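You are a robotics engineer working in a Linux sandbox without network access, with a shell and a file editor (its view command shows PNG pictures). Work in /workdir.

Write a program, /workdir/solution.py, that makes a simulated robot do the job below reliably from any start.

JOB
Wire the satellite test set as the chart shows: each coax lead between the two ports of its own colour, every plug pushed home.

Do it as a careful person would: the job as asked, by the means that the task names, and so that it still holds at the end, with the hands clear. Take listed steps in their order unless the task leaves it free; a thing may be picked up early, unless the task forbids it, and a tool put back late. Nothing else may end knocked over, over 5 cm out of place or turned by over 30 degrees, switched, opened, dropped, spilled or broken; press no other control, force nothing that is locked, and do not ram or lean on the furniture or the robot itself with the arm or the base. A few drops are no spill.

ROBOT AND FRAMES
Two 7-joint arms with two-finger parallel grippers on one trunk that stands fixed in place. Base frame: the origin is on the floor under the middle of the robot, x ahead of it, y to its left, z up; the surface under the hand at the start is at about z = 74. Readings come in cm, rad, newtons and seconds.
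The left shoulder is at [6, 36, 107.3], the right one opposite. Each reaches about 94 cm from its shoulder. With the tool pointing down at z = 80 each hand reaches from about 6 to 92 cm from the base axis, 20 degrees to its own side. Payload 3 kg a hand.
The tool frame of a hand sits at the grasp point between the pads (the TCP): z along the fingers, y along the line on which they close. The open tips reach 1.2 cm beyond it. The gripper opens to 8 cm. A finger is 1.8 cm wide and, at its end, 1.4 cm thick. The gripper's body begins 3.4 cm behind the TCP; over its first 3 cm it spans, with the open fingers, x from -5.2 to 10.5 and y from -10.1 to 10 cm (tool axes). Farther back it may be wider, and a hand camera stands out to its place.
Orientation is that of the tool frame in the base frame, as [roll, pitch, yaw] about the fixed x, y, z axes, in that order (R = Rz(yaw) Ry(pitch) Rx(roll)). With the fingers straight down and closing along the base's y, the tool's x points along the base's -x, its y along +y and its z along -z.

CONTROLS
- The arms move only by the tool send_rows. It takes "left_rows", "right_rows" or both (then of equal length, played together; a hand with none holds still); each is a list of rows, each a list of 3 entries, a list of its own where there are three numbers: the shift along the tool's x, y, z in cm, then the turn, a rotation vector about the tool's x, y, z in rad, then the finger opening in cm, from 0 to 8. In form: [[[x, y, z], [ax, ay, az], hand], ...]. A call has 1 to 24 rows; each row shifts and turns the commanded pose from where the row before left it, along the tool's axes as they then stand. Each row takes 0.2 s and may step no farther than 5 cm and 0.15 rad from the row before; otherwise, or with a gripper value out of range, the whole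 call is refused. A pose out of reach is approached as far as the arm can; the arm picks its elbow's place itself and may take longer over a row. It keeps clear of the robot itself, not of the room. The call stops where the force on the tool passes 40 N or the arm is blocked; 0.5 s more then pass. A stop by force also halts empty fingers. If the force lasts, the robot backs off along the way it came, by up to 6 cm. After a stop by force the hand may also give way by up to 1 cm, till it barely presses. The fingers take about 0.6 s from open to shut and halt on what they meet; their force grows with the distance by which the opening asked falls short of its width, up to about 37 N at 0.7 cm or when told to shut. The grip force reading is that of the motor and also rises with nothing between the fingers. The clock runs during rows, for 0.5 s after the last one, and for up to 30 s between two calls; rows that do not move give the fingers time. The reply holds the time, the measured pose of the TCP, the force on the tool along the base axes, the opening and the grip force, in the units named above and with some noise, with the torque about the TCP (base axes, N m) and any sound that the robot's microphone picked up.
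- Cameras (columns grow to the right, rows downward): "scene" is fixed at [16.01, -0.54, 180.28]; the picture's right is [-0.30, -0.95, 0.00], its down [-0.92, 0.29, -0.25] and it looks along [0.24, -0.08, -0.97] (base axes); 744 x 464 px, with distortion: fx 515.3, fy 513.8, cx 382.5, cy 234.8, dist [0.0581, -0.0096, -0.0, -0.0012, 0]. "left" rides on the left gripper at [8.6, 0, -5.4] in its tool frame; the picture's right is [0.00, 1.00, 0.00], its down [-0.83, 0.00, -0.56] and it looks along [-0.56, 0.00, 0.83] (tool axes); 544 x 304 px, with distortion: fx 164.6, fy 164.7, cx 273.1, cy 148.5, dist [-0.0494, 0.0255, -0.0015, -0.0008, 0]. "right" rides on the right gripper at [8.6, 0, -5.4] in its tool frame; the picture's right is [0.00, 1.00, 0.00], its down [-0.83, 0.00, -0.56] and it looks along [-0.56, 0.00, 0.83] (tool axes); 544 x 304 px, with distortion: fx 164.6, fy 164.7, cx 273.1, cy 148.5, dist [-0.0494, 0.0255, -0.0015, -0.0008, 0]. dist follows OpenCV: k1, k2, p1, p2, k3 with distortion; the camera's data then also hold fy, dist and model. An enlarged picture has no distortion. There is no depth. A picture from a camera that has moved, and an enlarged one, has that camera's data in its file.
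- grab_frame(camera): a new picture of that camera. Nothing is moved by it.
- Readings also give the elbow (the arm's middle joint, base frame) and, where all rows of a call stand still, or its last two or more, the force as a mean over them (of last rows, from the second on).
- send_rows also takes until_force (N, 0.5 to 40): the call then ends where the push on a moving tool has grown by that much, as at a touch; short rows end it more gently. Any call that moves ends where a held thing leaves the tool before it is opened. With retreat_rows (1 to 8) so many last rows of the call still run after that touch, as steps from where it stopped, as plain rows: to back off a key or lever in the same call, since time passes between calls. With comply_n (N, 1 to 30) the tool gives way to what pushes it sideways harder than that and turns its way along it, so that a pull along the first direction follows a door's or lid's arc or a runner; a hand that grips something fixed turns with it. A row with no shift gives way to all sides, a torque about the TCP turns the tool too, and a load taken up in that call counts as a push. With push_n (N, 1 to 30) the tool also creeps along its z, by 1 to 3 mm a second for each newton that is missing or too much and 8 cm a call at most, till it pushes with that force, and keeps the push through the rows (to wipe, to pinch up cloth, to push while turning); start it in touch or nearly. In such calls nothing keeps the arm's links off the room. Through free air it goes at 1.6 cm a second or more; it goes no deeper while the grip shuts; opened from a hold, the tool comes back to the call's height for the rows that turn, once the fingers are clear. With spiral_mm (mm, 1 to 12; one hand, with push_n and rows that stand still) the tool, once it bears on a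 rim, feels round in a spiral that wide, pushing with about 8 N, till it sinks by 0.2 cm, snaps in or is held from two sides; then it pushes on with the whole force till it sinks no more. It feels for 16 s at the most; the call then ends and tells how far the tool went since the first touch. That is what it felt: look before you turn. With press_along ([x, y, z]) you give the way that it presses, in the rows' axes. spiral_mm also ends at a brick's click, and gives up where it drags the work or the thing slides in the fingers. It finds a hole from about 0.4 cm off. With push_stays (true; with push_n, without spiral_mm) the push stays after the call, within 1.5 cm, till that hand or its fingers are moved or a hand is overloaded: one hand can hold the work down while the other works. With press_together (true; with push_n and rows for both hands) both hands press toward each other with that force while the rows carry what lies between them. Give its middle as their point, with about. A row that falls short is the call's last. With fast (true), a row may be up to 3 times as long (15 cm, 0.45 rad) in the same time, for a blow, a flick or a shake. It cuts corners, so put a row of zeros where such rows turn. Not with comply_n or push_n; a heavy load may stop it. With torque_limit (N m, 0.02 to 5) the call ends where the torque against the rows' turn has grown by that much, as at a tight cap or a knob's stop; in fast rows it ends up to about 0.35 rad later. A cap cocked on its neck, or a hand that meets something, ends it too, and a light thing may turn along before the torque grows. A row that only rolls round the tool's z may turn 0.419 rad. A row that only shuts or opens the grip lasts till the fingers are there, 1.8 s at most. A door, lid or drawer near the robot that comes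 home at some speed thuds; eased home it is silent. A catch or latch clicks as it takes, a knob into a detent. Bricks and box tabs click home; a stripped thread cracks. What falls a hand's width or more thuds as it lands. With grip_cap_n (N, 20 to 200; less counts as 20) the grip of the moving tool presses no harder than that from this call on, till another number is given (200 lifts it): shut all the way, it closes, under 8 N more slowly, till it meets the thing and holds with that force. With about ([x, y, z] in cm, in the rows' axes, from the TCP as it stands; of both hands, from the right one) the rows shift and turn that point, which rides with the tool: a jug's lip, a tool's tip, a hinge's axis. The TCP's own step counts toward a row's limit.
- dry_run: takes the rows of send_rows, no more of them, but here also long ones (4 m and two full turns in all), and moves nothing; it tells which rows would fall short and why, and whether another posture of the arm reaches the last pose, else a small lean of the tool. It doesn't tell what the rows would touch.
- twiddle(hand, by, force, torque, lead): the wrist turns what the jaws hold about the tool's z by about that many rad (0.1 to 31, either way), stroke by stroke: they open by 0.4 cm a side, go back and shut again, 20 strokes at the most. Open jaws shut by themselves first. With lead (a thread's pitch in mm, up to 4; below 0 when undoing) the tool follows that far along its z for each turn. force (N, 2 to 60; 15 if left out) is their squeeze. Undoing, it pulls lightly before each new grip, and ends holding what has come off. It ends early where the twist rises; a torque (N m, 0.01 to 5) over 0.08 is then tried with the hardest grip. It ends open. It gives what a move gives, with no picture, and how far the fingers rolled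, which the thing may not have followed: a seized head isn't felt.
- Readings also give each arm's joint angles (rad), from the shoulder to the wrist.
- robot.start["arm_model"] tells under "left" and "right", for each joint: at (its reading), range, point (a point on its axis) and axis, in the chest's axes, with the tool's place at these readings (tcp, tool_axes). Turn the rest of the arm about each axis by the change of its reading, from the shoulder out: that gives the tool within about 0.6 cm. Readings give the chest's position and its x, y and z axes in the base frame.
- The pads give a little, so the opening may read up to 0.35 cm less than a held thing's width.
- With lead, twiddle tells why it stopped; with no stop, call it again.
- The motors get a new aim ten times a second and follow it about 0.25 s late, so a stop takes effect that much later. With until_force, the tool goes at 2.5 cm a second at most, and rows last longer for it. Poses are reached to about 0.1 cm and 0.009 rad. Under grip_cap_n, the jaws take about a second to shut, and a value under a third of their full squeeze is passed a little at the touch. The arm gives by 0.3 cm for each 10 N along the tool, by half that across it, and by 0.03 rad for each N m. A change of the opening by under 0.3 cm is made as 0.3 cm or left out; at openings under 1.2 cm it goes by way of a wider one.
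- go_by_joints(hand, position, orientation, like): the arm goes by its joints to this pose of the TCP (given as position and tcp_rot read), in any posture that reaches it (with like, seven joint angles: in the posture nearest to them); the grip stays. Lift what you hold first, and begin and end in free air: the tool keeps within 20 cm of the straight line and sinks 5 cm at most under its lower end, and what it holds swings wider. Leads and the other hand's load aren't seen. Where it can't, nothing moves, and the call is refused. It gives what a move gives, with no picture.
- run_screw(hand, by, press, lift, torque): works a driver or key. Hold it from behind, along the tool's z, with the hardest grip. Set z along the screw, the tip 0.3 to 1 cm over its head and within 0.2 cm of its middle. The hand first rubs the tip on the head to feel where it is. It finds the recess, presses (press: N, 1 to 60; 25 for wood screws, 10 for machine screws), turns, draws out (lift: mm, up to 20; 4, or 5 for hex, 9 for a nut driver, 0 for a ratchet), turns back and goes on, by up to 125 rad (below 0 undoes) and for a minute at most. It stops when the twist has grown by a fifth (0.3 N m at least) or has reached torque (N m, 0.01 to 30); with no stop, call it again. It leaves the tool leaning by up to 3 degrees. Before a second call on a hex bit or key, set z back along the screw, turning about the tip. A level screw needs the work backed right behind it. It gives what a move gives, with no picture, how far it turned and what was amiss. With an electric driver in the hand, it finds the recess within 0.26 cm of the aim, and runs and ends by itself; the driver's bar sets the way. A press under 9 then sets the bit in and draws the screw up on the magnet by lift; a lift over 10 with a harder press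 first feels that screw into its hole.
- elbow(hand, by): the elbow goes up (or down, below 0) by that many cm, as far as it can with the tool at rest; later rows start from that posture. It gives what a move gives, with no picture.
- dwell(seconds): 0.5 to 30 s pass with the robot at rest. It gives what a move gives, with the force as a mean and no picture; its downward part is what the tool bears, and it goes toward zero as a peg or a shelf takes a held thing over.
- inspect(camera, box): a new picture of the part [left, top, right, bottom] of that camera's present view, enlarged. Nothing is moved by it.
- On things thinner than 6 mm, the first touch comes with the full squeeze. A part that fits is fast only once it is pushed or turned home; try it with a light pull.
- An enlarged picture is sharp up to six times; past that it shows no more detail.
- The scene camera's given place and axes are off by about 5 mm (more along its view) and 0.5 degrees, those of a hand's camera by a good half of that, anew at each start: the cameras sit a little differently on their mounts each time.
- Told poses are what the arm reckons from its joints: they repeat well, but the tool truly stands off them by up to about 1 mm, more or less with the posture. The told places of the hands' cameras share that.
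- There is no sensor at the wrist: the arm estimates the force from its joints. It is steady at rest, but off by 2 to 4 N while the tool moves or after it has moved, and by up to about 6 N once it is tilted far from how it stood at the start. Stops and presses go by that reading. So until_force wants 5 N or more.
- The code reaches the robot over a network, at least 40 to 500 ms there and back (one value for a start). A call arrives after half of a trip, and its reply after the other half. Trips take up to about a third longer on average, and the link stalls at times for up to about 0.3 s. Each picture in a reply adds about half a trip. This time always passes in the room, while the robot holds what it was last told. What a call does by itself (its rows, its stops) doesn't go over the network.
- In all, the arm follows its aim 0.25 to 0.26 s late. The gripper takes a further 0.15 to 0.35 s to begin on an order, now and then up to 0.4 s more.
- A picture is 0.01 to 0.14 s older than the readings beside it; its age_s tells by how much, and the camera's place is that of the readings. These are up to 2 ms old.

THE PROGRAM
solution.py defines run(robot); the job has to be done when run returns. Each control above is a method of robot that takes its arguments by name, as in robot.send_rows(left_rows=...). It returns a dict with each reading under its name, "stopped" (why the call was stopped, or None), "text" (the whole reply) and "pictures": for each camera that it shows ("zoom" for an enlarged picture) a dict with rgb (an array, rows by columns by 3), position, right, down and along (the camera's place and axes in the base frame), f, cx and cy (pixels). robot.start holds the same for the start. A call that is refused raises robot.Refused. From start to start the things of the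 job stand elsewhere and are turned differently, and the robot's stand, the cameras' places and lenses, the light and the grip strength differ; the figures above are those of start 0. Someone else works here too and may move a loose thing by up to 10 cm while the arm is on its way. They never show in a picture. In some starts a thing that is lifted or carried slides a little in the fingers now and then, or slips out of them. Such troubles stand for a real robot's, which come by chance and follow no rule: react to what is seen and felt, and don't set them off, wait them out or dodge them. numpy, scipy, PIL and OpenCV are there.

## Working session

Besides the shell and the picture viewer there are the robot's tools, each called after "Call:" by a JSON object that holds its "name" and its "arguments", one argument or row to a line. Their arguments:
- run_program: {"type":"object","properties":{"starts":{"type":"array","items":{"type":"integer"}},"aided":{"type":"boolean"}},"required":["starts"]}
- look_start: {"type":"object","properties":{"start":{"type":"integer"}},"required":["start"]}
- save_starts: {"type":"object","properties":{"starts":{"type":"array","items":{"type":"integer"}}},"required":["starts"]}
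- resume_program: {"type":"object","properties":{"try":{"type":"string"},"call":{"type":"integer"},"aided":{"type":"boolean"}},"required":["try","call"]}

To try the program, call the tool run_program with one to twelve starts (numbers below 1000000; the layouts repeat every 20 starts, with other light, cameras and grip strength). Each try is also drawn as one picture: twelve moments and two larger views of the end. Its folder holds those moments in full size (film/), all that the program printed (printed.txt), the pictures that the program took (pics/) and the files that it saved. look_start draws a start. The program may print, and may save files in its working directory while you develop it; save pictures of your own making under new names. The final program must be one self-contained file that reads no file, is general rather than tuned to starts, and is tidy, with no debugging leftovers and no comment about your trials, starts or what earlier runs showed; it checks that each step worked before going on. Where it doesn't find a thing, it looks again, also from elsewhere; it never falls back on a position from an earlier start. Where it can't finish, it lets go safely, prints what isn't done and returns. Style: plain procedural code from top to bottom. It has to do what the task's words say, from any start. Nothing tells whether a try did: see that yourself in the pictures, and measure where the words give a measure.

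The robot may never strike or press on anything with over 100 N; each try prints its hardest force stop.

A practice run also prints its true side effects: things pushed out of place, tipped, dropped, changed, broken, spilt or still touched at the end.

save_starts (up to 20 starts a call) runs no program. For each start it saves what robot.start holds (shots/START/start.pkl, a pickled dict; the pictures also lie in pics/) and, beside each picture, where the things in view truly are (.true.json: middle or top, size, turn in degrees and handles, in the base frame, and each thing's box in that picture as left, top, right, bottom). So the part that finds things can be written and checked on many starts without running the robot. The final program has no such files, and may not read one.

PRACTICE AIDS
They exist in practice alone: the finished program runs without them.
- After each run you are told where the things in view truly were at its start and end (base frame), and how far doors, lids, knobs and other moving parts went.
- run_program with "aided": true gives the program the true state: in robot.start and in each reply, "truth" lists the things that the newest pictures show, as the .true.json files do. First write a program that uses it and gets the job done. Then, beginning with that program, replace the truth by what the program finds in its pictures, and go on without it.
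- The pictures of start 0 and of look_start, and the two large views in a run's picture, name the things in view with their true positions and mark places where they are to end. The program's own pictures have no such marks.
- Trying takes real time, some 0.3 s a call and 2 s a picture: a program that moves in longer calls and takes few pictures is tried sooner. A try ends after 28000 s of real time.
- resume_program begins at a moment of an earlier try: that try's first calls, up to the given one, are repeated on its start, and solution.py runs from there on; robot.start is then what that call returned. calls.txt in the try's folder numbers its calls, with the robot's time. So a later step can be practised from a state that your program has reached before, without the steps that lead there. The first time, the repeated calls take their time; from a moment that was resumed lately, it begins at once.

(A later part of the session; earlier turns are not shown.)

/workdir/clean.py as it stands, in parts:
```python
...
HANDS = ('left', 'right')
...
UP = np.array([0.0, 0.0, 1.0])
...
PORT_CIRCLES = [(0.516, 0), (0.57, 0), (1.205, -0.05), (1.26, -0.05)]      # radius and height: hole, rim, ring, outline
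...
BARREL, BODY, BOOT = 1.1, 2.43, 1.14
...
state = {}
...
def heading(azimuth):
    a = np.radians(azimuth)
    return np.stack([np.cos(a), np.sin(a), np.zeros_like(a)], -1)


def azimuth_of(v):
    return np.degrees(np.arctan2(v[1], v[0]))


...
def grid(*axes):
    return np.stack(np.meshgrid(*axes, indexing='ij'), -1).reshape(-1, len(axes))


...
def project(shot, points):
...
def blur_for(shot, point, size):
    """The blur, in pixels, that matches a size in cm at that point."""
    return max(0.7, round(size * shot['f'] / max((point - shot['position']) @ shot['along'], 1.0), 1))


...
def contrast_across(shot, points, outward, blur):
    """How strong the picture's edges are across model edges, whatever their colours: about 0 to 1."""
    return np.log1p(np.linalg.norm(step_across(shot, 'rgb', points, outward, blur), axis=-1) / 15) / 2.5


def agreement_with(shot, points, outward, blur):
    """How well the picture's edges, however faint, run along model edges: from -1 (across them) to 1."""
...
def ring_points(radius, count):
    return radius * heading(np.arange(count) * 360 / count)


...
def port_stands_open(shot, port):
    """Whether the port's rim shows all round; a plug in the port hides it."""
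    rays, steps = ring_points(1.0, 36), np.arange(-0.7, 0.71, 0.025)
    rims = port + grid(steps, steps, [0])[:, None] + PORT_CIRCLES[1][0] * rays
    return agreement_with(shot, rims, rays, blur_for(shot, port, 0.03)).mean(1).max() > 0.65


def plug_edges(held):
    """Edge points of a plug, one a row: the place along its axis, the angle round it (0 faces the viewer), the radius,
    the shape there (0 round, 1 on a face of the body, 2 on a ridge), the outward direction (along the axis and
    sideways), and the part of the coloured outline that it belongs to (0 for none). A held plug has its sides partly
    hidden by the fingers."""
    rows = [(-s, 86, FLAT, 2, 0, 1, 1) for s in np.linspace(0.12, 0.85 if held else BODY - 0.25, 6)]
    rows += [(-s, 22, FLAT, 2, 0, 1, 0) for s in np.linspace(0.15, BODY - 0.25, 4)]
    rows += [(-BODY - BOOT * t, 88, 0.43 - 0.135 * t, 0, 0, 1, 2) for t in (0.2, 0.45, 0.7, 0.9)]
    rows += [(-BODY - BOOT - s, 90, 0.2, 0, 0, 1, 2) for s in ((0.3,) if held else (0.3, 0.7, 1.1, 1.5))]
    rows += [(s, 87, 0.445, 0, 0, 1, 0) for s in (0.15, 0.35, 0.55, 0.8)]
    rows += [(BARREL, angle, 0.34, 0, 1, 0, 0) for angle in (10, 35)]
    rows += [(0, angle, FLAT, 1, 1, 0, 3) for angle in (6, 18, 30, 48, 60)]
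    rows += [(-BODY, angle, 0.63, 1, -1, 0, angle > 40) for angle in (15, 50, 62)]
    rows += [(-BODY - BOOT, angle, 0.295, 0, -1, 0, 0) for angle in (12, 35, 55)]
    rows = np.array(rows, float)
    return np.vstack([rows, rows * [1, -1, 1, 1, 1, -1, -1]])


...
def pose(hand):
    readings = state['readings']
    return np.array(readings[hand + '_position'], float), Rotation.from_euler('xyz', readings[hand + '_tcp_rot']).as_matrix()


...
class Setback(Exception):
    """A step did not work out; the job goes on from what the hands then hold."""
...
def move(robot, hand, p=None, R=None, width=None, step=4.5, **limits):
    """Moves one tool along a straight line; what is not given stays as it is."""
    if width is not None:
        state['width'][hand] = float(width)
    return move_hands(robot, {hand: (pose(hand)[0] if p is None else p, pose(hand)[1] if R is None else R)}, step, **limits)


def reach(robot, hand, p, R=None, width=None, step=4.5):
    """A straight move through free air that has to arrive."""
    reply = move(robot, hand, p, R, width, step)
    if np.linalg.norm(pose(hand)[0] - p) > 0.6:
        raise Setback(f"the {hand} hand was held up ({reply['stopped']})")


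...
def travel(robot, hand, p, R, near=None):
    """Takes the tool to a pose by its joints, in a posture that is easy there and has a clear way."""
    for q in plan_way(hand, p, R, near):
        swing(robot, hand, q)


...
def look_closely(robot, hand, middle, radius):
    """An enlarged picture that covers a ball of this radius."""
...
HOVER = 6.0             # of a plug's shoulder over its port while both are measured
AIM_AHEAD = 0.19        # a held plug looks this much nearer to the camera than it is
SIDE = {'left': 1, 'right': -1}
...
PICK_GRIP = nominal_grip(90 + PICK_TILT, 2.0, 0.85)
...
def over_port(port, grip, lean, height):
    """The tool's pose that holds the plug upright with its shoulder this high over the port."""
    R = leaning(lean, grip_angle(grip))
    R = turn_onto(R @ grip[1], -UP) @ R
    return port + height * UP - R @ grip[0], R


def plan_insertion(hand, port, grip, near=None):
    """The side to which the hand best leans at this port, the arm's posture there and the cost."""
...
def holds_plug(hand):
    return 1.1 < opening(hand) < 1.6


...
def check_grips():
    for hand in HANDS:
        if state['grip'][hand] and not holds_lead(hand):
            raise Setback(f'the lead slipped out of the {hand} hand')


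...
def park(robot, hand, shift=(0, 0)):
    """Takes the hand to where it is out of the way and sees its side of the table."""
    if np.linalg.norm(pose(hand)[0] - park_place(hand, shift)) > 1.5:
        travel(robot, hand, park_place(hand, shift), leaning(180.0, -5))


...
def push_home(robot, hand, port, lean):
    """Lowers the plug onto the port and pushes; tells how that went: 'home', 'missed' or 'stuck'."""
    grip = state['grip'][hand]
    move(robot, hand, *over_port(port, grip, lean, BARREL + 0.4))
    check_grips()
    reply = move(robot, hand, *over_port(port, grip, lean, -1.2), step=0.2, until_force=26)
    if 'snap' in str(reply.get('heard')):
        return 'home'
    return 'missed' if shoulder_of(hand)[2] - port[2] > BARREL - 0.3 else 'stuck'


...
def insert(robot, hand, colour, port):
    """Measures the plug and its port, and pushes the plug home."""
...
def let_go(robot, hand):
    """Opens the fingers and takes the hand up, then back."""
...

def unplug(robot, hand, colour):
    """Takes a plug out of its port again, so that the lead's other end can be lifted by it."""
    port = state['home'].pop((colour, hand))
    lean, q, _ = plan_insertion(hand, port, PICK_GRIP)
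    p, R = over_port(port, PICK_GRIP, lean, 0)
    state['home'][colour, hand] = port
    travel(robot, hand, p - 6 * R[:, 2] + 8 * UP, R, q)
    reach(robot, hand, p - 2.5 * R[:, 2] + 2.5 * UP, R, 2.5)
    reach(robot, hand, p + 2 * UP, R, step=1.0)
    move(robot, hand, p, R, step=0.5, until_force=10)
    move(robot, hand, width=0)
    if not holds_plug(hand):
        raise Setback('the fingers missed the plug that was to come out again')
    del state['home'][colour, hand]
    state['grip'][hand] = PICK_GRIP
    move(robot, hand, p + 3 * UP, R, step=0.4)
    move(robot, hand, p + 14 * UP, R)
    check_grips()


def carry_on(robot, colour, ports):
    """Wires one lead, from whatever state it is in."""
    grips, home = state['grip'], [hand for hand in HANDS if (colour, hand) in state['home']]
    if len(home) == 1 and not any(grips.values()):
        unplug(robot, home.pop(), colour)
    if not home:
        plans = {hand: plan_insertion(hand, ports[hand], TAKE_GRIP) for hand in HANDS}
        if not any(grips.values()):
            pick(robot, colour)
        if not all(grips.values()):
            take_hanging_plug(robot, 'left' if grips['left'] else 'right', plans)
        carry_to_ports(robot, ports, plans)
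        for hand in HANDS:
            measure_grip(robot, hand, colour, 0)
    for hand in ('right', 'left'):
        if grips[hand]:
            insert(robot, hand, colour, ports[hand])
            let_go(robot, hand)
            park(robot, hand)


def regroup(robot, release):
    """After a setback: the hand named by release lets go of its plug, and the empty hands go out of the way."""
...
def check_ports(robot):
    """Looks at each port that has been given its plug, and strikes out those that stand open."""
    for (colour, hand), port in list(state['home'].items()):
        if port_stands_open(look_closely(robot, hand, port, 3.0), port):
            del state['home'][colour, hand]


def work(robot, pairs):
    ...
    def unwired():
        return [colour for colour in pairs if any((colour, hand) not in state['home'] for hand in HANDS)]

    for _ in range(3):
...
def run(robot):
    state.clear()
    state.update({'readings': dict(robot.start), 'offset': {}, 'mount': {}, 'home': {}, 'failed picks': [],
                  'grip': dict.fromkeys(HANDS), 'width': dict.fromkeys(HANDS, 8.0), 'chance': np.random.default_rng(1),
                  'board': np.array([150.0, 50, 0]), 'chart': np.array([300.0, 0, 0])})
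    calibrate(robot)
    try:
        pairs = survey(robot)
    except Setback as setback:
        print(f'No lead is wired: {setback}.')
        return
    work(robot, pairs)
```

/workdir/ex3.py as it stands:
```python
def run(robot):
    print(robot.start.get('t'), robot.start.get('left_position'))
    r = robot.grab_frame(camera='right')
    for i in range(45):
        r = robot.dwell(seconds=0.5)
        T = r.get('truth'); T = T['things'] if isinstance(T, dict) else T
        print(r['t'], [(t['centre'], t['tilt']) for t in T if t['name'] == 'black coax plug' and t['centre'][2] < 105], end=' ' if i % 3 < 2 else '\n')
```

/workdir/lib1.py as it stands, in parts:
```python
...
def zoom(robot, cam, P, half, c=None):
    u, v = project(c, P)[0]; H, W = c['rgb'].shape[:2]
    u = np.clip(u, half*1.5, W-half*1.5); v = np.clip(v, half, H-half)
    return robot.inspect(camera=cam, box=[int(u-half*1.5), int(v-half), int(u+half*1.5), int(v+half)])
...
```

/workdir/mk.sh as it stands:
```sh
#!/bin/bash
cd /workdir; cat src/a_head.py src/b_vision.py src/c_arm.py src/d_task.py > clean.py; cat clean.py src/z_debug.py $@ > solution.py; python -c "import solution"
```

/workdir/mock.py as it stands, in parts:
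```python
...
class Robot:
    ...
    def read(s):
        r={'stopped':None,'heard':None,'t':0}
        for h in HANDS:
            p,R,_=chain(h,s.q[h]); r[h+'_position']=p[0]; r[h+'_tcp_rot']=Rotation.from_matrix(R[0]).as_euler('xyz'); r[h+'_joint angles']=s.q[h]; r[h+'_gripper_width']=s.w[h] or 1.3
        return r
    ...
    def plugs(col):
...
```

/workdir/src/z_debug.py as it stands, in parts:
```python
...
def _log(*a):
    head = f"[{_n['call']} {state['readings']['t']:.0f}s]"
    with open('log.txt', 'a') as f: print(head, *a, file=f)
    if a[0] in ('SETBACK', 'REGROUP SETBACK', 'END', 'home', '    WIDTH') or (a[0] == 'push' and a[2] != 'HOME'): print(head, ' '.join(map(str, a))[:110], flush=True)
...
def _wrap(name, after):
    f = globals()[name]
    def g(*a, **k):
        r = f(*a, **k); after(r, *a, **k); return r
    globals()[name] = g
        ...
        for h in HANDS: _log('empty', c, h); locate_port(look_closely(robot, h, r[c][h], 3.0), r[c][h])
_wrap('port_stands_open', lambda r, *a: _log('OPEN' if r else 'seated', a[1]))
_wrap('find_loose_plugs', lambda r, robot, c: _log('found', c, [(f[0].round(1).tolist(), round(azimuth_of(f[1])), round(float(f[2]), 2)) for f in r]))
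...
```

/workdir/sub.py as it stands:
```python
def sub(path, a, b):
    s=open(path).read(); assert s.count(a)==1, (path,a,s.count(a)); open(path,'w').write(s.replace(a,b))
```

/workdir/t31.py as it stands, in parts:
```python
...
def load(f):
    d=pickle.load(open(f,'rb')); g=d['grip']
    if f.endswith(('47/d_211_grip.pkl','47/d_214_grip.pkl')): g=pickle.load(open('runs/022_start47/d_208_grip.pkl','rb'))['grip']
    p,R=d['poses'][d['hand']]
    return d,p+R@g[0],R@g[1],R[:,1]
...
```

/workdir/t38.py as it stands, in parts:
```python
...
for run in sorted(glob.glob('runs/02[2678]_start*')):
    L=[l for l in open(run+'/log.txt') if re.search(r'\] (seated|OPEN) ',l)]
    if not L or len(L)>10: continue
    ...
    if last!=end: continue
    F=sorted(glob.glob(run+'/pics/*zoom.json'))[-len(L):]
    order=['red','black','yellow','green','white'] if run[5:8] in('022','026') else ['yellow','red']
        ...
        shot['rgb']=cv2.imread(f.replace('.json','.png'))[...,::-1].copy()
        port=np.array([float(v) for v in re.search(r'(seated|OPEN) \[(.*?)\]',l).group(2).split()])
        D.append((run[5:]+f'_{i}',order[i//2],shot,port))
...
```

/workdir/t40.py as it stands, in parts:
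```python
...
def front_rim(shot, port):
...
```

```bash
cd /workdir && python - <<'E'
from sub import sub
f='src/b_vision.py'
sub(f,'''def plug_edges(held):''','''def plug_stands_proud(shot, port):
    """Whether the near side of the port's rim shows under its plug; a plug that is home hides it."""
    blur, steps = blur_for(shot, port, 0.03), np.arange(-0.8, 0.81, 0.025)
    rays = heading(azimuth_of(shot['position'] - port) + np.arange(-120, 121, 10.0))
    radius, height = PORT_CIRCLES[-1]
    centres = port + grid(steps, steps, [0])
    outlines = centres[:, None] + radius * rays + height * UP
    centre = centres[(contrast_across(shot, outlines, rays, blur) + agreement_with(shot, outlines, rays, blur)).mean(1).argmax()]
    near = rays[5:-5]
    rims = centre + np.arange(0.48, 0.62, 0.02)[:, None, None] * near
    return (contrast_across(shot, rims, near, blur) * agreement_with(shot, rims, near, blur)).mean(1).max() > 0.35


def plug_edges(held):''')
f='src/d_task.py'
s=open(f).read()
a=s.index('def unplug('); b=s.index('def carry_on(')
s=s[:a]+'''def grip_standing_plug(robot, hand, colour, height):
    """Shuts the fingers on a plug that stands in its port with its shoulder this high."""
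    port = state['home'].pop((colour, hand))
    lean, q, _ = plan_insertion(hand, port, PICK_GRIP)
    p, R = over_port(port, PICK_GRIP, lean, height)
    state['home'][colour, hand] = port
    travel(robot, hand, p - 6 * R[:, 2] + 8 * UP, R, q)
    reach(robot, hand, p - 2.5 * R[:, 2] + 2.5 * UP, R, 2.5)
    reach(robot, hand, p + 2 * UP, R, step=1.0)
    move(robot, hand, p, R, step=0.5, until_force=10)
    move(robot, hand, width=0)
    if not holds_plug(hand):
        raise Setback('the fingers missed the plug in its port')


def push_again(robot, hand, colour):
    """Pushes a plug home that has come part of the way out."""
    state['proud'].remove((colour, hand))
    grip_standing_plug(robot, hand, colour, BARREL / 2)
    move(robot, hand, pose(hand)[0] - 1.8 * UP, step=0.2, until_force=PUSH)
    let_go(robot, hand)
    park(robot, hand)


def unplug(robot, hand, colour):
    """Takes a plug out of its port again, so that the lead's other end can be lifted by it."""
    grip_standing_plug(robot, hand, colour, 0)
    del state['home'][colour, hand]
    state['grip'][hand] = PICK_GRIP
    move(robot, hand, pose(hand)[0] + 3 * UP, step=0.4)
    move(robot, hand, pose(hand)[0] + 11 * UP)
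    check_grips()


'''+s[b:]
open(f,'w').write(s)
sub(f,"step=0.2, until_force=26)","step=0.2, until_force=PUSH)")
sub(f,"AIM_AHEAD = 0.19 ","PUSH = 26.0             # newtons with which a plug is pushed home\nAIM_AHEAD = 0.19 ")
sub(f,"""            insert(robot, hand, colour, ports[hand])
            let_go(robot, hand)
            park(robot, hand)
""","""            insert(robot, hand, colour, ports[hand])
            let_go(robot, hand)
            park(robot, hand)
        elif (colour, hand) in state['proud']:
            push_again(robot, hand, colour)
""")
sub(f,'''    """Looks at each port that has been given its plug, and strikes out those that stand open."""
    for (colour, hand), port in list(state['home'].items()):
        if port_stands_open(look_closely(robot, hand, port, 3.0), port):
            del state['home'][colour, hand]
''','''    """Looks at each port that has been given its plug; strikes out those that stand open and notes proud plugs."""
    state['proud'] = set()
    for (colour, hand), port in list(state['home'].items()):
        shot = look_closely(robot, hand, port, 3.0)
        if port_stands_open(shot, port):
            del state['home'][colour, hand]
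        elif plug_stands_proud(shot, port):
            state['proud'].add((colour, hand))
''')
sub(f,"""        return [colour for colour in pairs if any((colour, hand) not in state['home'] for hand in HANDS)]
""","""        seated = state['home'].keys() - state['proud']
        return [colour for colour in pairs if any((colour, hand) not in seated for hand in HANDS)]
""")
sub(f,"'home': {}, 'failed picks': [],","'home': {}, 'proud': set(), 'failed picks': [],")
sub('src/z_debug.py',"_wrap('port_stands_open',","_wrap('plug_stands_proud', lambda r, *a: r and _log('END', 'PROUD', a[1]))\n_wrap('port_stands_open',")
import pickle
m={s:round(pickle.load(open(f'/workdir/shots/{s}/start.pkl','rb'))['left_position'][0],2) for s in range(41,53)}
modes={41:[('red','left',0.7),('black','right',0.7),('white','left',0.5)],43:[('black','left',0.7),('white','right',0.7),('red','right',0.6)],
       45:[('green','left',0.5),('yellow','right',0.7),('green','right',0.6)],48:[('yellow','left',0.7),('white','left',0.7),('black','left',0.4)]}
open('/tmp/z_inj2.py','w').write('''
_modes = %r
_inj = {}
def _mode(r, robot):
    x = robot.start['left_position'][0]; _inj['mode'] = _modes[min(_modes, key=lambda k: abs(k - x))]
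_wrap('calibrate', _mode)
def _pull(r, robot, hand, colour, port):
    for c, h, d in _inj['mode']:
        if (c, h) == (colour, hand): move(robot, hand, pose(hand)[0] + d * UP, step=0.1); _log('END', 'pulled', c, h, d)
_wrap('insert', _pull)
''' % {m[s]:v for s,v in modes.items()})
E
./mk.sh /tmp/z_inj2.py; cat > t42.py <<'E'
import pickle
from clean import *
D=pickle.load(open('seated.pkl','rb'))
print([n for n,c,shot,port in D if plug_stands_proud(shot,port)])
E
OMP_NUM_THREADS=1 python t42.py
```

```text
['028_start51_1']
```

Call:
{"name": "run_program", "arguments": {
  "starts": [41,43,45,48]
}}

```text
start 41: the program ran to its end; ended at 471 s after 274 calls; force stops 0; side effects: none; picture: runs/030_start41/film.png
truly, at the start (base frame, cm): black coax lead middle [60.9, 48.7, 74.3]; black coax plug middle [61.0, 37.6, 74.7], turned 13.0 degrees; black coax plug middle [65.6, 38.6, 74.7], turned 13.0 degrees; green coax lead middle [37.8, 49.1, 74.3]; green coax plug middle [38.0, 38.0, 74.7], turned 13.0 degrees; green coax plug middle [42.7, 39.1, 74.7], turned 13.0 degrees; red coax lead middle [51.0, 50.6, 74.3]; red coax plug middle [48.4, 39.7, 74.7], turned -1.0 degrees; red coax plug middle [53.2, 39.6, 74.7], turned -1.0 degrees; yellow coax lead middle [64.9, -25.9, 74.3]; yellow coax plug middle [57.6, -17.4, 74.7], turned 28.0 degrees; yellow coax plug middle [61.9, -15.1, 74.7], turned 28.0 degrees; white coax lead middle [40.5, -24.7, 74.3]; white coax plug middle [42.6, -13.8, 74.7], turned -23.0 degrees; white coax plug middle [47.0, -15.7, 74.7], turned -23.0 degrees; wiring chart middle [84.3, 0.1, 87.3], turned -87.0 degrees
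truly, at the end (base frame, cm): black coax lead middle [65.6, 12.3, 84.0]; black coax plug middle [60.4, 21.3, 81.5], turned 130.0 degrees; black coax plug middle [59.7, 4.3, 79.8], turned -72.0 degrees; green coax lead middle [55.6, 8.1, 86.6]; green coax plug middle [59.7, -2.9, 79.1], turned -1.0 degrees; green coax plug middle [56.8, 21.3, 81.5], turned 128.0 degrees; red coax lead middle [52.0, 12.3, 82.2]; red coax plug middle [59.7, 7.9, 79.1], turned -69.0 degrees; red coax plug middle [53.2, 21.3, 81.5], turned 129.0 degrees; yellow coax lead middle [52.0, 9.9, 81.7]; yellow coax plug middle [49.5, 21.3, 81.5], turned -115.0 degrees; yellow coax plug middle [59.7, 0.7, 79.1], turned 83.0 degrees; white coax lead middle [48.6, 0.9, 87.0]; white coax plug middle [43.9, 8.5, 79.5], turned -125.0 degrees; white coax plug middle [55.7, -2.9, 79.1], turned 83.0 degrees
[31 53s]     WIDTH right 1.4 -> 1.33 in go_by_joints right
[46 82s] END pulled red left 0.7
[91 168s] END pulled black right 0.7
[228 422s] END pulled white left 0.5
[234 429s] END PROUD [53.23 21.39 80.24]
[242 429s] END PROUD [43.88  8.51 78.21]
[272 468s] home 10 real 1158 Fri Dec 25 18:26:09 2026

start 43: the program ran to its end; ended at 521 s after 253 calls; force stops 0; side effects: none; picture: runs/030_start43/film.png
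truly, at the start (base frame, cm): black coax lead middle [69.3, 38.4, 74.3]; black coax plug middle [64.1, 28.5, 74.7], turned -15.0 degrees; black coax plug middle [68.8, 27.3, 74.7], turned -15.0 degrees; green coax lead middle [38.6, 35.1, 74.3]; green coax plug middle [38.9, 24.0, 74.7], turned 14.0 degrees; green coax plug middle [43.6, 25.2, 74.7], turned 14.0 degrees; red coax lead middle [51.9, 40.1, 74.3]; red coax plug middle [53.6, 29.1, 74.7], turned 21.0 degrees; red coax plug middle [58.0, 30.8, 74.7], turned 21.0 degrees; yellow coax lead middle [71.0, -35.6, 74.3]; yellow coax plug middle [67.9, -24.9, 74.7], turned 4.0 degrees; yellow coax plug middle [72.7, -24.6, 74.7], turned 4.0 degrees; white coax lead middle [53.3, -37.9, 74.3]; white coax plug middle [52.9, -26.8, 74.7], turned -10.0 degrees; white coax plug middle [57.6, -27.6, 74.7], turned -10.0 degrees
truly, at the end (base frame, cm): black coax lead middle [70.2, 2.9, 82.1]; black coax plug middle [65.4, 11.3, 82.2], turned 127.0 degrees; black coax plug middle [64.7, -5.7, 79.1], turned -71.0 degrees; green coax lead middle [60.1, -1.9, 86.1]; green coax plug middle [64.7, -12.9, 79.1], turned -24.0 degrees; green coax plug middle [61.8, 11.3, 81.5], turned 128.0 degrees; red coax lead middle [57.0, 1.9, 83.1]; red coax plug middle [64.7, -2.1, 79.4], turned -29.0 degrees; red coax plug middle [58.2, 11.3, 81.5], turned 133.0 degrees; yellow coax lead middle [63.6, 2.8, 83.5]; yellow coax plug middle [64.7, -9.3, 79.1], turned 82.0 degrees; yellow coax plug middle [54.6, 11.3, 81.5], turned -90.0 degrees; white coax lead middle [52.4, -10.4, 84.4]; white coax plug middle [48.9, -1.6, 79.5], turned -122.0 degrees; white coax plug middle [60.7, -12.9, 79.1], turned 83.0 degrees
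[36 79s] END pulled red right 0.6
[92 199s] END pulled black left 0.7
[210 461s] END pulled white right 0.7
[232 489s] END PROUD [ 60.73 -13.    77.87]
[253 514s] home 10 real 1195 Fri Dec 25 18:26:49 2026

start 45: the program ran to its end; ended at 441 s after 230 calls; force stops 0; side effects: none; picture: runs/030_start45/film.png
truly, at the start (base frame, cm): black coax lead middle [70.5, 39.4, 74.3]; black coax plug middle [66.1, 29.1, 74.7], turned -10.0 degrees; black coax plug middle [70.9, 28.2, 74.7], turned -10.0 degrees; green coax lead middle [44.5, 43.3, 74.3]; green coax plug middle [43.4, 32.2, 74.7], turned 7.0 degrees; green coax plug middle [48.1, 32.7, 74.7], turned 7.0 degrees; red coax lead middle [62.0, 40.3, 74.3]; red coax plug middle [55.8, 31.0, 74.7], turned -22.0 degrees; red coax plug middle [60.2, 29.3, 74.7], turned -22.0 degrees; yellow coax lead middle [63.8, -33.5, 74.3]; yellow coax plug middle [67.4, -22.9, 74.7], turned -31.0 degrees; yellow coax plug middle [71.5, -25.4, 74.7], turned -31.0 degrees; white coax lead middle [49.7, -31.3, 74.3]; white coax plug middle [49.1, -20.2, 74.7], turned -10.0 degrees; white coax plug middle [53.9, -21.0, 74.7], turned -10.0 degrees; wiring chart middle [87.4, 10.0, 87.3], turned -95.0 degrees
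truly, at the end (base frame, cm): black coax lead middle [70.4, 7.5, 82.6]; black coax plug middle [65.4, 16.3, 81.5], turned 126.0 degrees; black coax plug middle [64.7, -0.7, 79.1], turned -73.0 degrees; green coax lead middle [60.4, 3.1, 86.7]; green coax plug middle [64.7, -7.9, 79.2], turned -9.0 degrees; green coax plug middle [61.8, 16.3, 81.7], turned 128.0 degrees; red coax lead middle [56.8, 7.0, 82.9]; red coax plug middle [64.7, 3.0, 79.1], turned -39.0 degrees; red coax plug middle [58.2, 16.3, 81.5], turned 133.0 degrees; yellow coax lead middle [63.6, 7.7, 83.8]; yellow coax plug middle [64.7, -4.3, 79.4], turned 76.0 degrees; yellow coax plug middle [54.6, 16.3, 81.5], turned -98.0 degrees; white coax lead middle [53.4, -4.3, 86.7]; white coax plug middle [48.9, 3.5, 79.5], turned -127.0 degrees; white coax plug middle [60.7, -7.9, 79.1], turned 82.0 degrees
[121 242s] END pulled yellow right 0.7
[164 326s] END pulled green right 0.6
[174 343s] END pulled green left 0.5
[230 437s] home 10 real 1087 Fri Dec 25 18:25:00 2026

start 48: the program ran to its end; ended at 607 s after 313 calls; force stops 0; side effects: none; picture: runs/030_start48/film.png
truly, at the start (base frame, cm): black coax lead middle [70.7, 41.0, 74.3]; black coax plug middle [66.4, 30.7, 74.7], turned -11.0 degrees; black coax plug middle [71.1, 29.8, 74.7], turned -11.0 degrees; green coax lead middle [34.3, 39.0, 74.3]; green coax plug middle [36.1, 28.0, 74.7], turned 22.0 degrees; green coax plug middle [40.6, 29.8, 74.7], turned 22.0 degrees; red coax lead middle [52.6, 43.0, 74.3]; red coax plug middle [52.5, 31.9, 74.7], turned 12.0 degrees; red coax plug middle [57.2, 32.8, 74.7], turned 12.0 degrees; yellow coax lead middle [59.3, -35.8, 74.3]; yellow coax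 plug middle [57.7, -24.8, 74.7], turned -4.0 degrees; yellow coax plug middle [62.5, -25.2, 74.7], turned -4.0 degrees; white coax lead middle [43.1, -36.4, 74.3]; white coax plug middle [45.6, -25.5, 74.7], turned -25.0 degrees; white coax plug middle [50.0, -27.6, 74.7], turned -25.0 degrees; wiring chart middle [80.4, -3.9, 87.3], turned -101.0 degrees
truly, at the end (base frame, cm): black coax lead middle [65.5, 7.4, 83.5]; black coax plug middle [60.4, 16.3, 81.5], turned 128.0 degrees; black coax plug middle [59.7, -0.7, 79.1], turned -70.0 degrees; green coax lead middle [55.0, 3.2, 85.9]; green coax plug middle [59.7, -7.9, 79.1], turned -6.0 degrees; green coax plug middle [56.8, 16.3, 81.5], turned 123.0 degrees; red coax lead middle [52.1, 6.9, 82.4]; red coax plug middle [59.7, 2.9, 79.1], turned -28.0 degrees; red coax plug middle [53.2, 16.3, 81.5], turned 138.0 degrees; yellow coax lead middle [52.0, 5.0, 82.0]; yellow coax plug middle [49.6, 16.3, 81.5], turned -114.0 degrees; yellow coax plug middle [59.7, -4.3, 79.1], turned 82.0 degrees; white coax lead middle [47.1, -5.2, 84.3]; white coax plug middle [43.9, 3.5, 79.5], turned -125.0 degrees; white coax plug middle [55.7, -7.9, 79.1], turned 82.0 degrees
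[58 113s] SETBACK black the plug is no longer where it was seen
[111 219s] END pulled black left 0.4
[155 316s] END pulled yellow left 0.7
[194 386s] SETBACK green the hanging plug did not come to rest
[210 419s]     WIDTH right 1.37 -> 1.29 in send_rows None
[269 546s] END pulled white left 0.7
[279 555s] END PROUD [49.65 16.52 80.14]
[283 555s] END PROUD [43.94  3.66 78.18]
[313 602s] home 10 real 1388 Fri Dec 25 18:30:01 2026
```

```bash
cd /workdir && cat > t43.py <<'E'
import json,glob,re,pickle,numpy as np,cv2
D=pickle.load(open('seated.pkl','rb')); D=[d for d in D if not d[0].startswith('030')]
for run in sorted(glob.glob('runs/030_start*')):
    L=[l for l in open(run+'/log.txt') if re.search(r'\] (seated|OPEN) ',l)]
    F=sorted(glob.glob(run+'/pics/*zoom.json'))[-len(L):]
    order=['red','black','yellow','green','white']
    for i,(l,f) in enumerate(zip(L[:10],F)):
        d=json.load(open(f)); shot={k:np.array(v) if isinstance(v,list) else v for k,v in d.items()}
        shot['rgb']=cv2.imread(f.replace('.json','.png'))[...,::-1].copy()
        port=np.array([float(v) for v in re.search(r'(seated|OPEN) \[(.*?)\]',l).group(2).split()])
        D.append((run[5:]+f'_{i}',order[i//2],shot,port))
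print(len(D)); pickle.dump(D,open('seated.pkl','wb'))
from t40 import *
D=pickle.load(open('seated.pkl','rb'))
want=['030_start41_1','030_start41_2','030_start41_9','030_start43_0','030_start43_3','030_start43_8','030_start45_4','030_start45_6','030_start45_7','030_start48_3','030_start48_5','030_start48_9','026_start58_2','030_start41_3']
ims=[]
for n,c,shot,port in D:
    if n in want:
        r=front_rim(shot,port); print(n,c,round(r[0],2),round(r[1],2))
        im=cv2.resize(shot['rgb'],None,fx=2,fy=2,interpolation=cv2.INTER_CUBIC)
        if c=='black': im=(255*(im/255.)**0.6).astype(np.uint8)
        for u in project(shot,np.vstack([r[2]+ring_points(1.26,12)-.05*UP])): cv2.circle(im,tuple(int(v) for v in (2*u+.5).round()),1,(0,255,255),-1)
        u=2*project(shot,r[2]+0.3*UP); c_=cv2.getRectSubPix(im,(200,200),tuple(map(float,u)))[...,::-1].copy(); cv2.putText(c_,n,(2,14),0,0.5,(255,0,255),1); ims.append(c_)
cv2.imwrite('v/m.png',np.vstack([np.hstack(ims[i:i+7]) for i in range(0,len(ims),7)]))
E
OMP_NUM_THREADS=1 python t43.py; awk -F'[][ ]' '$2>=48 && $2<=75' runs/030_start48/log.txt | cut -c1-200;  awk -F'[][ ]' '$2>=160 && $2<=208' runs/030_start48/log.txt | cut -c1-200
```

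```text
272
026_start58_2 black 0.27 0.53
030_start41_1 red 0.39 0.44
030_start41_2 black 0.04 0.32
030_start41_3 black 0.04 0.09
030_start41_9 white 0.4 0.66
030_start43_0 red 0.33 0.53
030_start43_3 black 0.29 0.36
030_start43_8 white 0.37 0.61
030_start45_4 yellow 0.16 0.51
030_start45_6 green 0.17 0.24
030_start45_7 green 0.3 0.41
030_start48_3 black 0.04 0.09
030_start48_5 yellow 0.46 0.54
030_start48_9 white 0.53 0.62
[56 95s] found black [([60.9, 20.3, 80.9], -100, 0.34), ([70.4, 28.6, 74.7], -104, 0.31)]
[56 95s] plan pick left [60.87 20.29 80.89] -50.0 lean -100 at [61.22 22.26 81.74] width 2.8
[58 113s] SETBACK black the plug is no longer where it was seen
[75 139s] found black [([65.8, 29.4, 74.7], -103, 0.42), ([70.5, 28.6, 74.7], -100, 0.39)]
[75 139s] plan pick left [65.83 29.45 74.69] -50.0 lean -103 at [66.29 31.4  75.54] width 2.8
[162 324s] found green [([36.4, 26.8, 74.7], -68, 0.64), ([40.8, 28.6, 74.7], -69, 0.64)]
[162 324s] plan pick left [40.84 28.59 74.69] -50.0 lean -81 at [40.22 30.48 75.54] width 3.1999999999999997
[164 333s] lying [41.01 28.61 74.69] -68
[168 340s] picked green [('left', 1.29)]
[174 359s] hang green [ 56.94  36.24 100.43] off [5.17 1.38 0.22] tilt 10.1 az 48 q 0.8 
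[176 363s] hang green [56.16 56.79 99.15] off [-0.79 20.55 -1.29] tilt 18.6 az 12 q 0.28 
[178 366s] hang green [57.13 54.36 99.81] off [ 0.19 18.11 -0.62] tilt 40.4 az -91 q 0.13 
[180 368s] hang green [56.17 50.66 94.11] off [-0.78 14.42 -6.32] tilt 46.4 az 83 q 0.2 
[182 371s] hang green [ 55.3   47.96 102.47] off [-1.65 11.72  2.04] tilt 22.9 az -80 q 0.27 
[184 373s] hang green [53.84 41.37 99.26] off [-3.11  5.13 -1.17] tilt 19.8 az -91 q 0.16 
[186 376s] hang green [ 56.59  50.93 101.64] off [-0.36 14.69  1.2 ] tilt 20.3 az -106 q 0.26 
[188 378s] hang green [56.21 48.79 98.28] off [-0.73 12.55 -2.15] tilt 33.5 az 52 q 0.17 
[190 381s] hang green [53.33 35.68 99.99] off [-3.61 -0.56 -0.44] tilt 22.2 az 60 q 0.18 
[192 384s] hang green [55.27 44.1  99.4 ] off [-1.68  7.86 -1.03] tilt 11.5 az 19 q 0.16 
[194 386s] hang green [ 55.04  47.06 101.63] off [-1.91 10.81  1.19] tilt 26.4 az 63 q 0.27 
[194 386s] SETBACK green the hanging plug did not come to rest
[203 405s] hang green [52.32 35.52 99.77] off [ 0.54  0.65 -0.45] tilt 6.0 az 92 q 0.81 
[205 411s] hang green [52.26 35.46 99.8 ] off [-0.06 -0.06  0.03] tilt 3.3 az 120 q 0.82 
[207 414s] hang green [52.32 35.59 99.81] off [0.06 0.13 0.01] tilt 5.8 az 90 q 0.81 
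[207 414s] tri [52.29 35.52 99.79] tilt 4.4 az 101 
```

View /workdir/v/m.png

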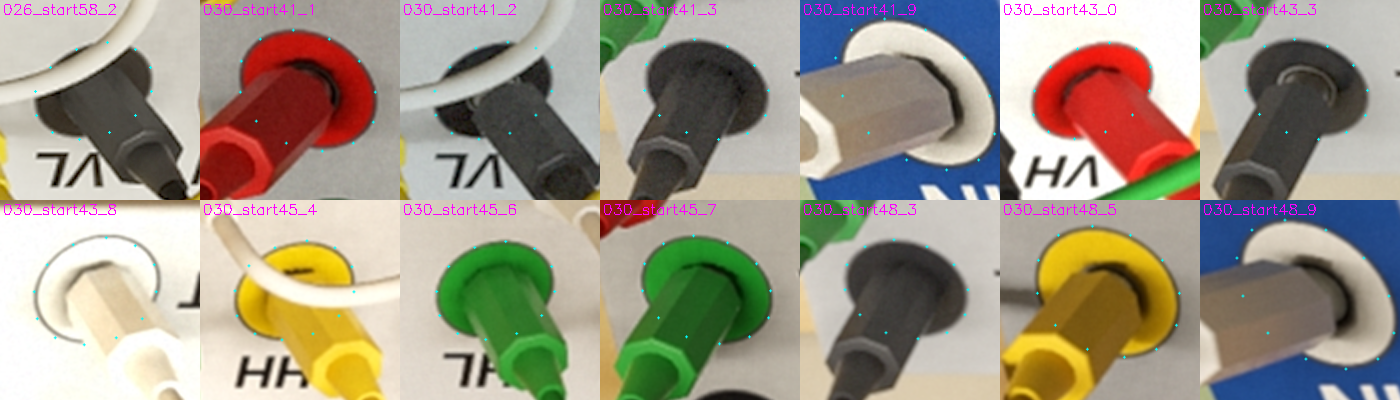

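```bash
cd /workdir; cat mk.sh; wc -l src/*; cat src/a_head.py
```

```text
#!/bin/bash
cd /workdir; cat src/a_head.py src/b_vision.py src/c_arm.py src/d_task.py > clean.py; cat clean.py src/z_debug.py $@ > solution.py; python -c "import solution"
  113 src/a_head.py
  383 src/b_vision.py
  289 src/c_arm.py
  600 src/d_task.py
  129 src/z_debug.py
 1514 total
"""Wires the satellite test set: each coax lead between the two ports of its own colour.

One hand picks a plug off the table and lifts it till the lead hangs free, the other hand takes the
hanging plug, and then each hand measures its plug and its port and pushes the plug home.
Lengths are in cm; angles are in degrees where they are written as numbers.
"""
import cv2
import numpy as np
from scipy.optimize import linear_sum_assignment
from scipy.spatial.transform import Rotation

HANDS = ('left', 'right')
OTHER = {'left': 'right', 'right': 'left'}
UP = np.array([0.0, 0.0, 1.0])
TABLE = 74.0

# The test set in the board's own frame: boxes as (lower corner, upper corner), and the ports of each device.
BOARD_BOXES = [((-13.3, -18.8, 70), (13.3, 18.8, 75.2)), ((-4.6, 9.0, 70), (10.7, 15.6, 80.2)),
               ((-10.9, 9.3, 70), (-4.6, 15.3, 81.3)), ((1.9, -15.3, 70), (10.9, 0.5, 77.7)),
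               ((-10.9, -13.7, 70), (-4.0, 0.7, 78.1))]
CONVERTER_PORTS = [(x, 11.25, 80.2) for x in (-2.33, 1.27, 4.87, 8.47)]
SWITCH_PORTS = [(7.8, y, 77.7) for y in (-2.15, -5.75, -9.35, -12.95)]
METER_PORT, OUT_PORT = (-8.0, -1.55, 78.1), (3.8, -12.95, 77.7)
PORTS = np.array(CONVERTER_PORTS + SWITCH_PORTS + [METER_PORT, OUT_PORT])
PORT_CIRCLES = [(0.516, 0), (0.57, 0), (1.205, -0.05), (1.26, -0.05)]      # radius and height: hole, rim, ring, outline

# The bench in the board's frame: the corners of its top, and the boxes that the walls and the far corner take up.
BENCH = np.array([(-22.5, -64.0), (48.0, 59.0)])
ROOM_BOXES = [((-200, 59, 0), (200, 200, 300)), ((48, -200, 0), (200, 200, 300)), ((33, 37, 0), (60, 60, 88))]

# The chart in its own frame, from the middle of its foot: its lean, and how far up its face each colour is drawn.
CHART_LEAN = 28.0
CHART_ROWS = {'yellow': 7.9, 'red': 12.1, 'green': 16.3, 'black': 20.5}

# A plug, measured from its shoulder (where the metal barrel leaves the body) toward its tip.
BARREL, BODY, BOOT = 1.1, 2.43, 1.14
FLAT = 0.693
LEAD_SPAN = 32.0        # the two ends of a lead are kept within this distance
OVER_LEADS = 100.0      # a height that clears the arches of the wired leads

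state = {}


def unit(v):
    return v / np.linalg.norm(v, axis=-1, keepdims=True)


def dot(a, b):
    return (a * b).sum(-1)


def heading(azimuth):
    a = np.radians(azimuth)
    return np.stack([np.cos(a), np.sin(a), np.zeros_like(a)], -1)


def azimuth_of(v):
    return np.degrees(np.arctan2(v[1], v[0]))


def placed(points, place):
    """Base-frame places of points of a thing that stands at (x, y, yaw); place may be a batch."""
    place = np.asarray(place, float)[..., None, :]
    c, s = np.cos(np.radians(place[..., 2])), np.sin(np.radians(place[..., 2]))
    x, y, z = np.moveaxis(np.asarray(points, float), -1, 0)
    return np.stack([place[..., 0] + c * x - s * y, place[..., 1] + s * x + c * y, z + 0 * c], -1)


def local(points, place):
    """Base-frame points in the frame of a thing that stands at (x, y, yaw)."""
    return (points - [place[0], place[1], 0]) @ np.column_stack([heading(place[2]), heading(place[2] + 90), UP])


def on_board(x, y, z):
    return placed([(x, y, z)], state['board'])[0]


def box_distance(points, low, high):
    beyond = np.maximum(np.array(low) - points, points - np.array(high))
    return np.linalg.norm(np.maximum(beyond, 0), axis=-1) + np.minimum(beyond.max(-1), 0)


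def clearance(points):
    """The distance of each point from the test set, the plugs in it, the chart and the walls."""
    by_board, by_chart = local(points, state['board']), local(points, state['chart'])
    lean = np.radians(CHART_LEAN)
    off_face = (by_chart[..., 2] - TABLE) * np.sin(lean) - by_chart[..., 0] * np.cos(lean)
    gaps = [box_distance(by_board, *box) for box in BOARD_BOXES + ROOM_BOXES]
    gaps += [box_distance(points, port - 0.7, port + [0.7, 0.7, BODY + BOOT]) for port in state['home'].values()]
    gaps.append(np.maximum(off_face, box_distance(by_chart, (0, -21, 0), (19.3, 21, 100.5))) - 0.5)
    return np.min(gaps, 0)


def grid(*axes):
    return np.stack(np.meshgrid(*axes, indexing='ij'), -1).reshape(-1, len(axes))


def maximise(score, start, spread, rounds=10, count=150):
    """Cross-entropy search for the best-scoring parameters near start; returns them and their score."""
    rng = np.random.default_rng(0)
    best, spread = np.array(start, float), np.array(spread, float)
    mean, shape, best_score = best, np.eye(len(best)), -np.inf
    for _ in range(rounds):
        steps = rng.standard_normal((count, len(best))) @ shape.T
        tries = np.vstack([mean + steps * spread, best])
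        scores = score(tries)
        best, best_score = tries[scores.argmax()], scores.max()
        elite = steps[np.argsort(-scores[:-1])[:count // 7]]
        mean = mean + elite.mean(0) * spread
        shape = np.linalg.cholesky(0.8 * elite.T @ elite / len(elite) + 0.2 * shape @ shape.T)
    return best, best_score
```

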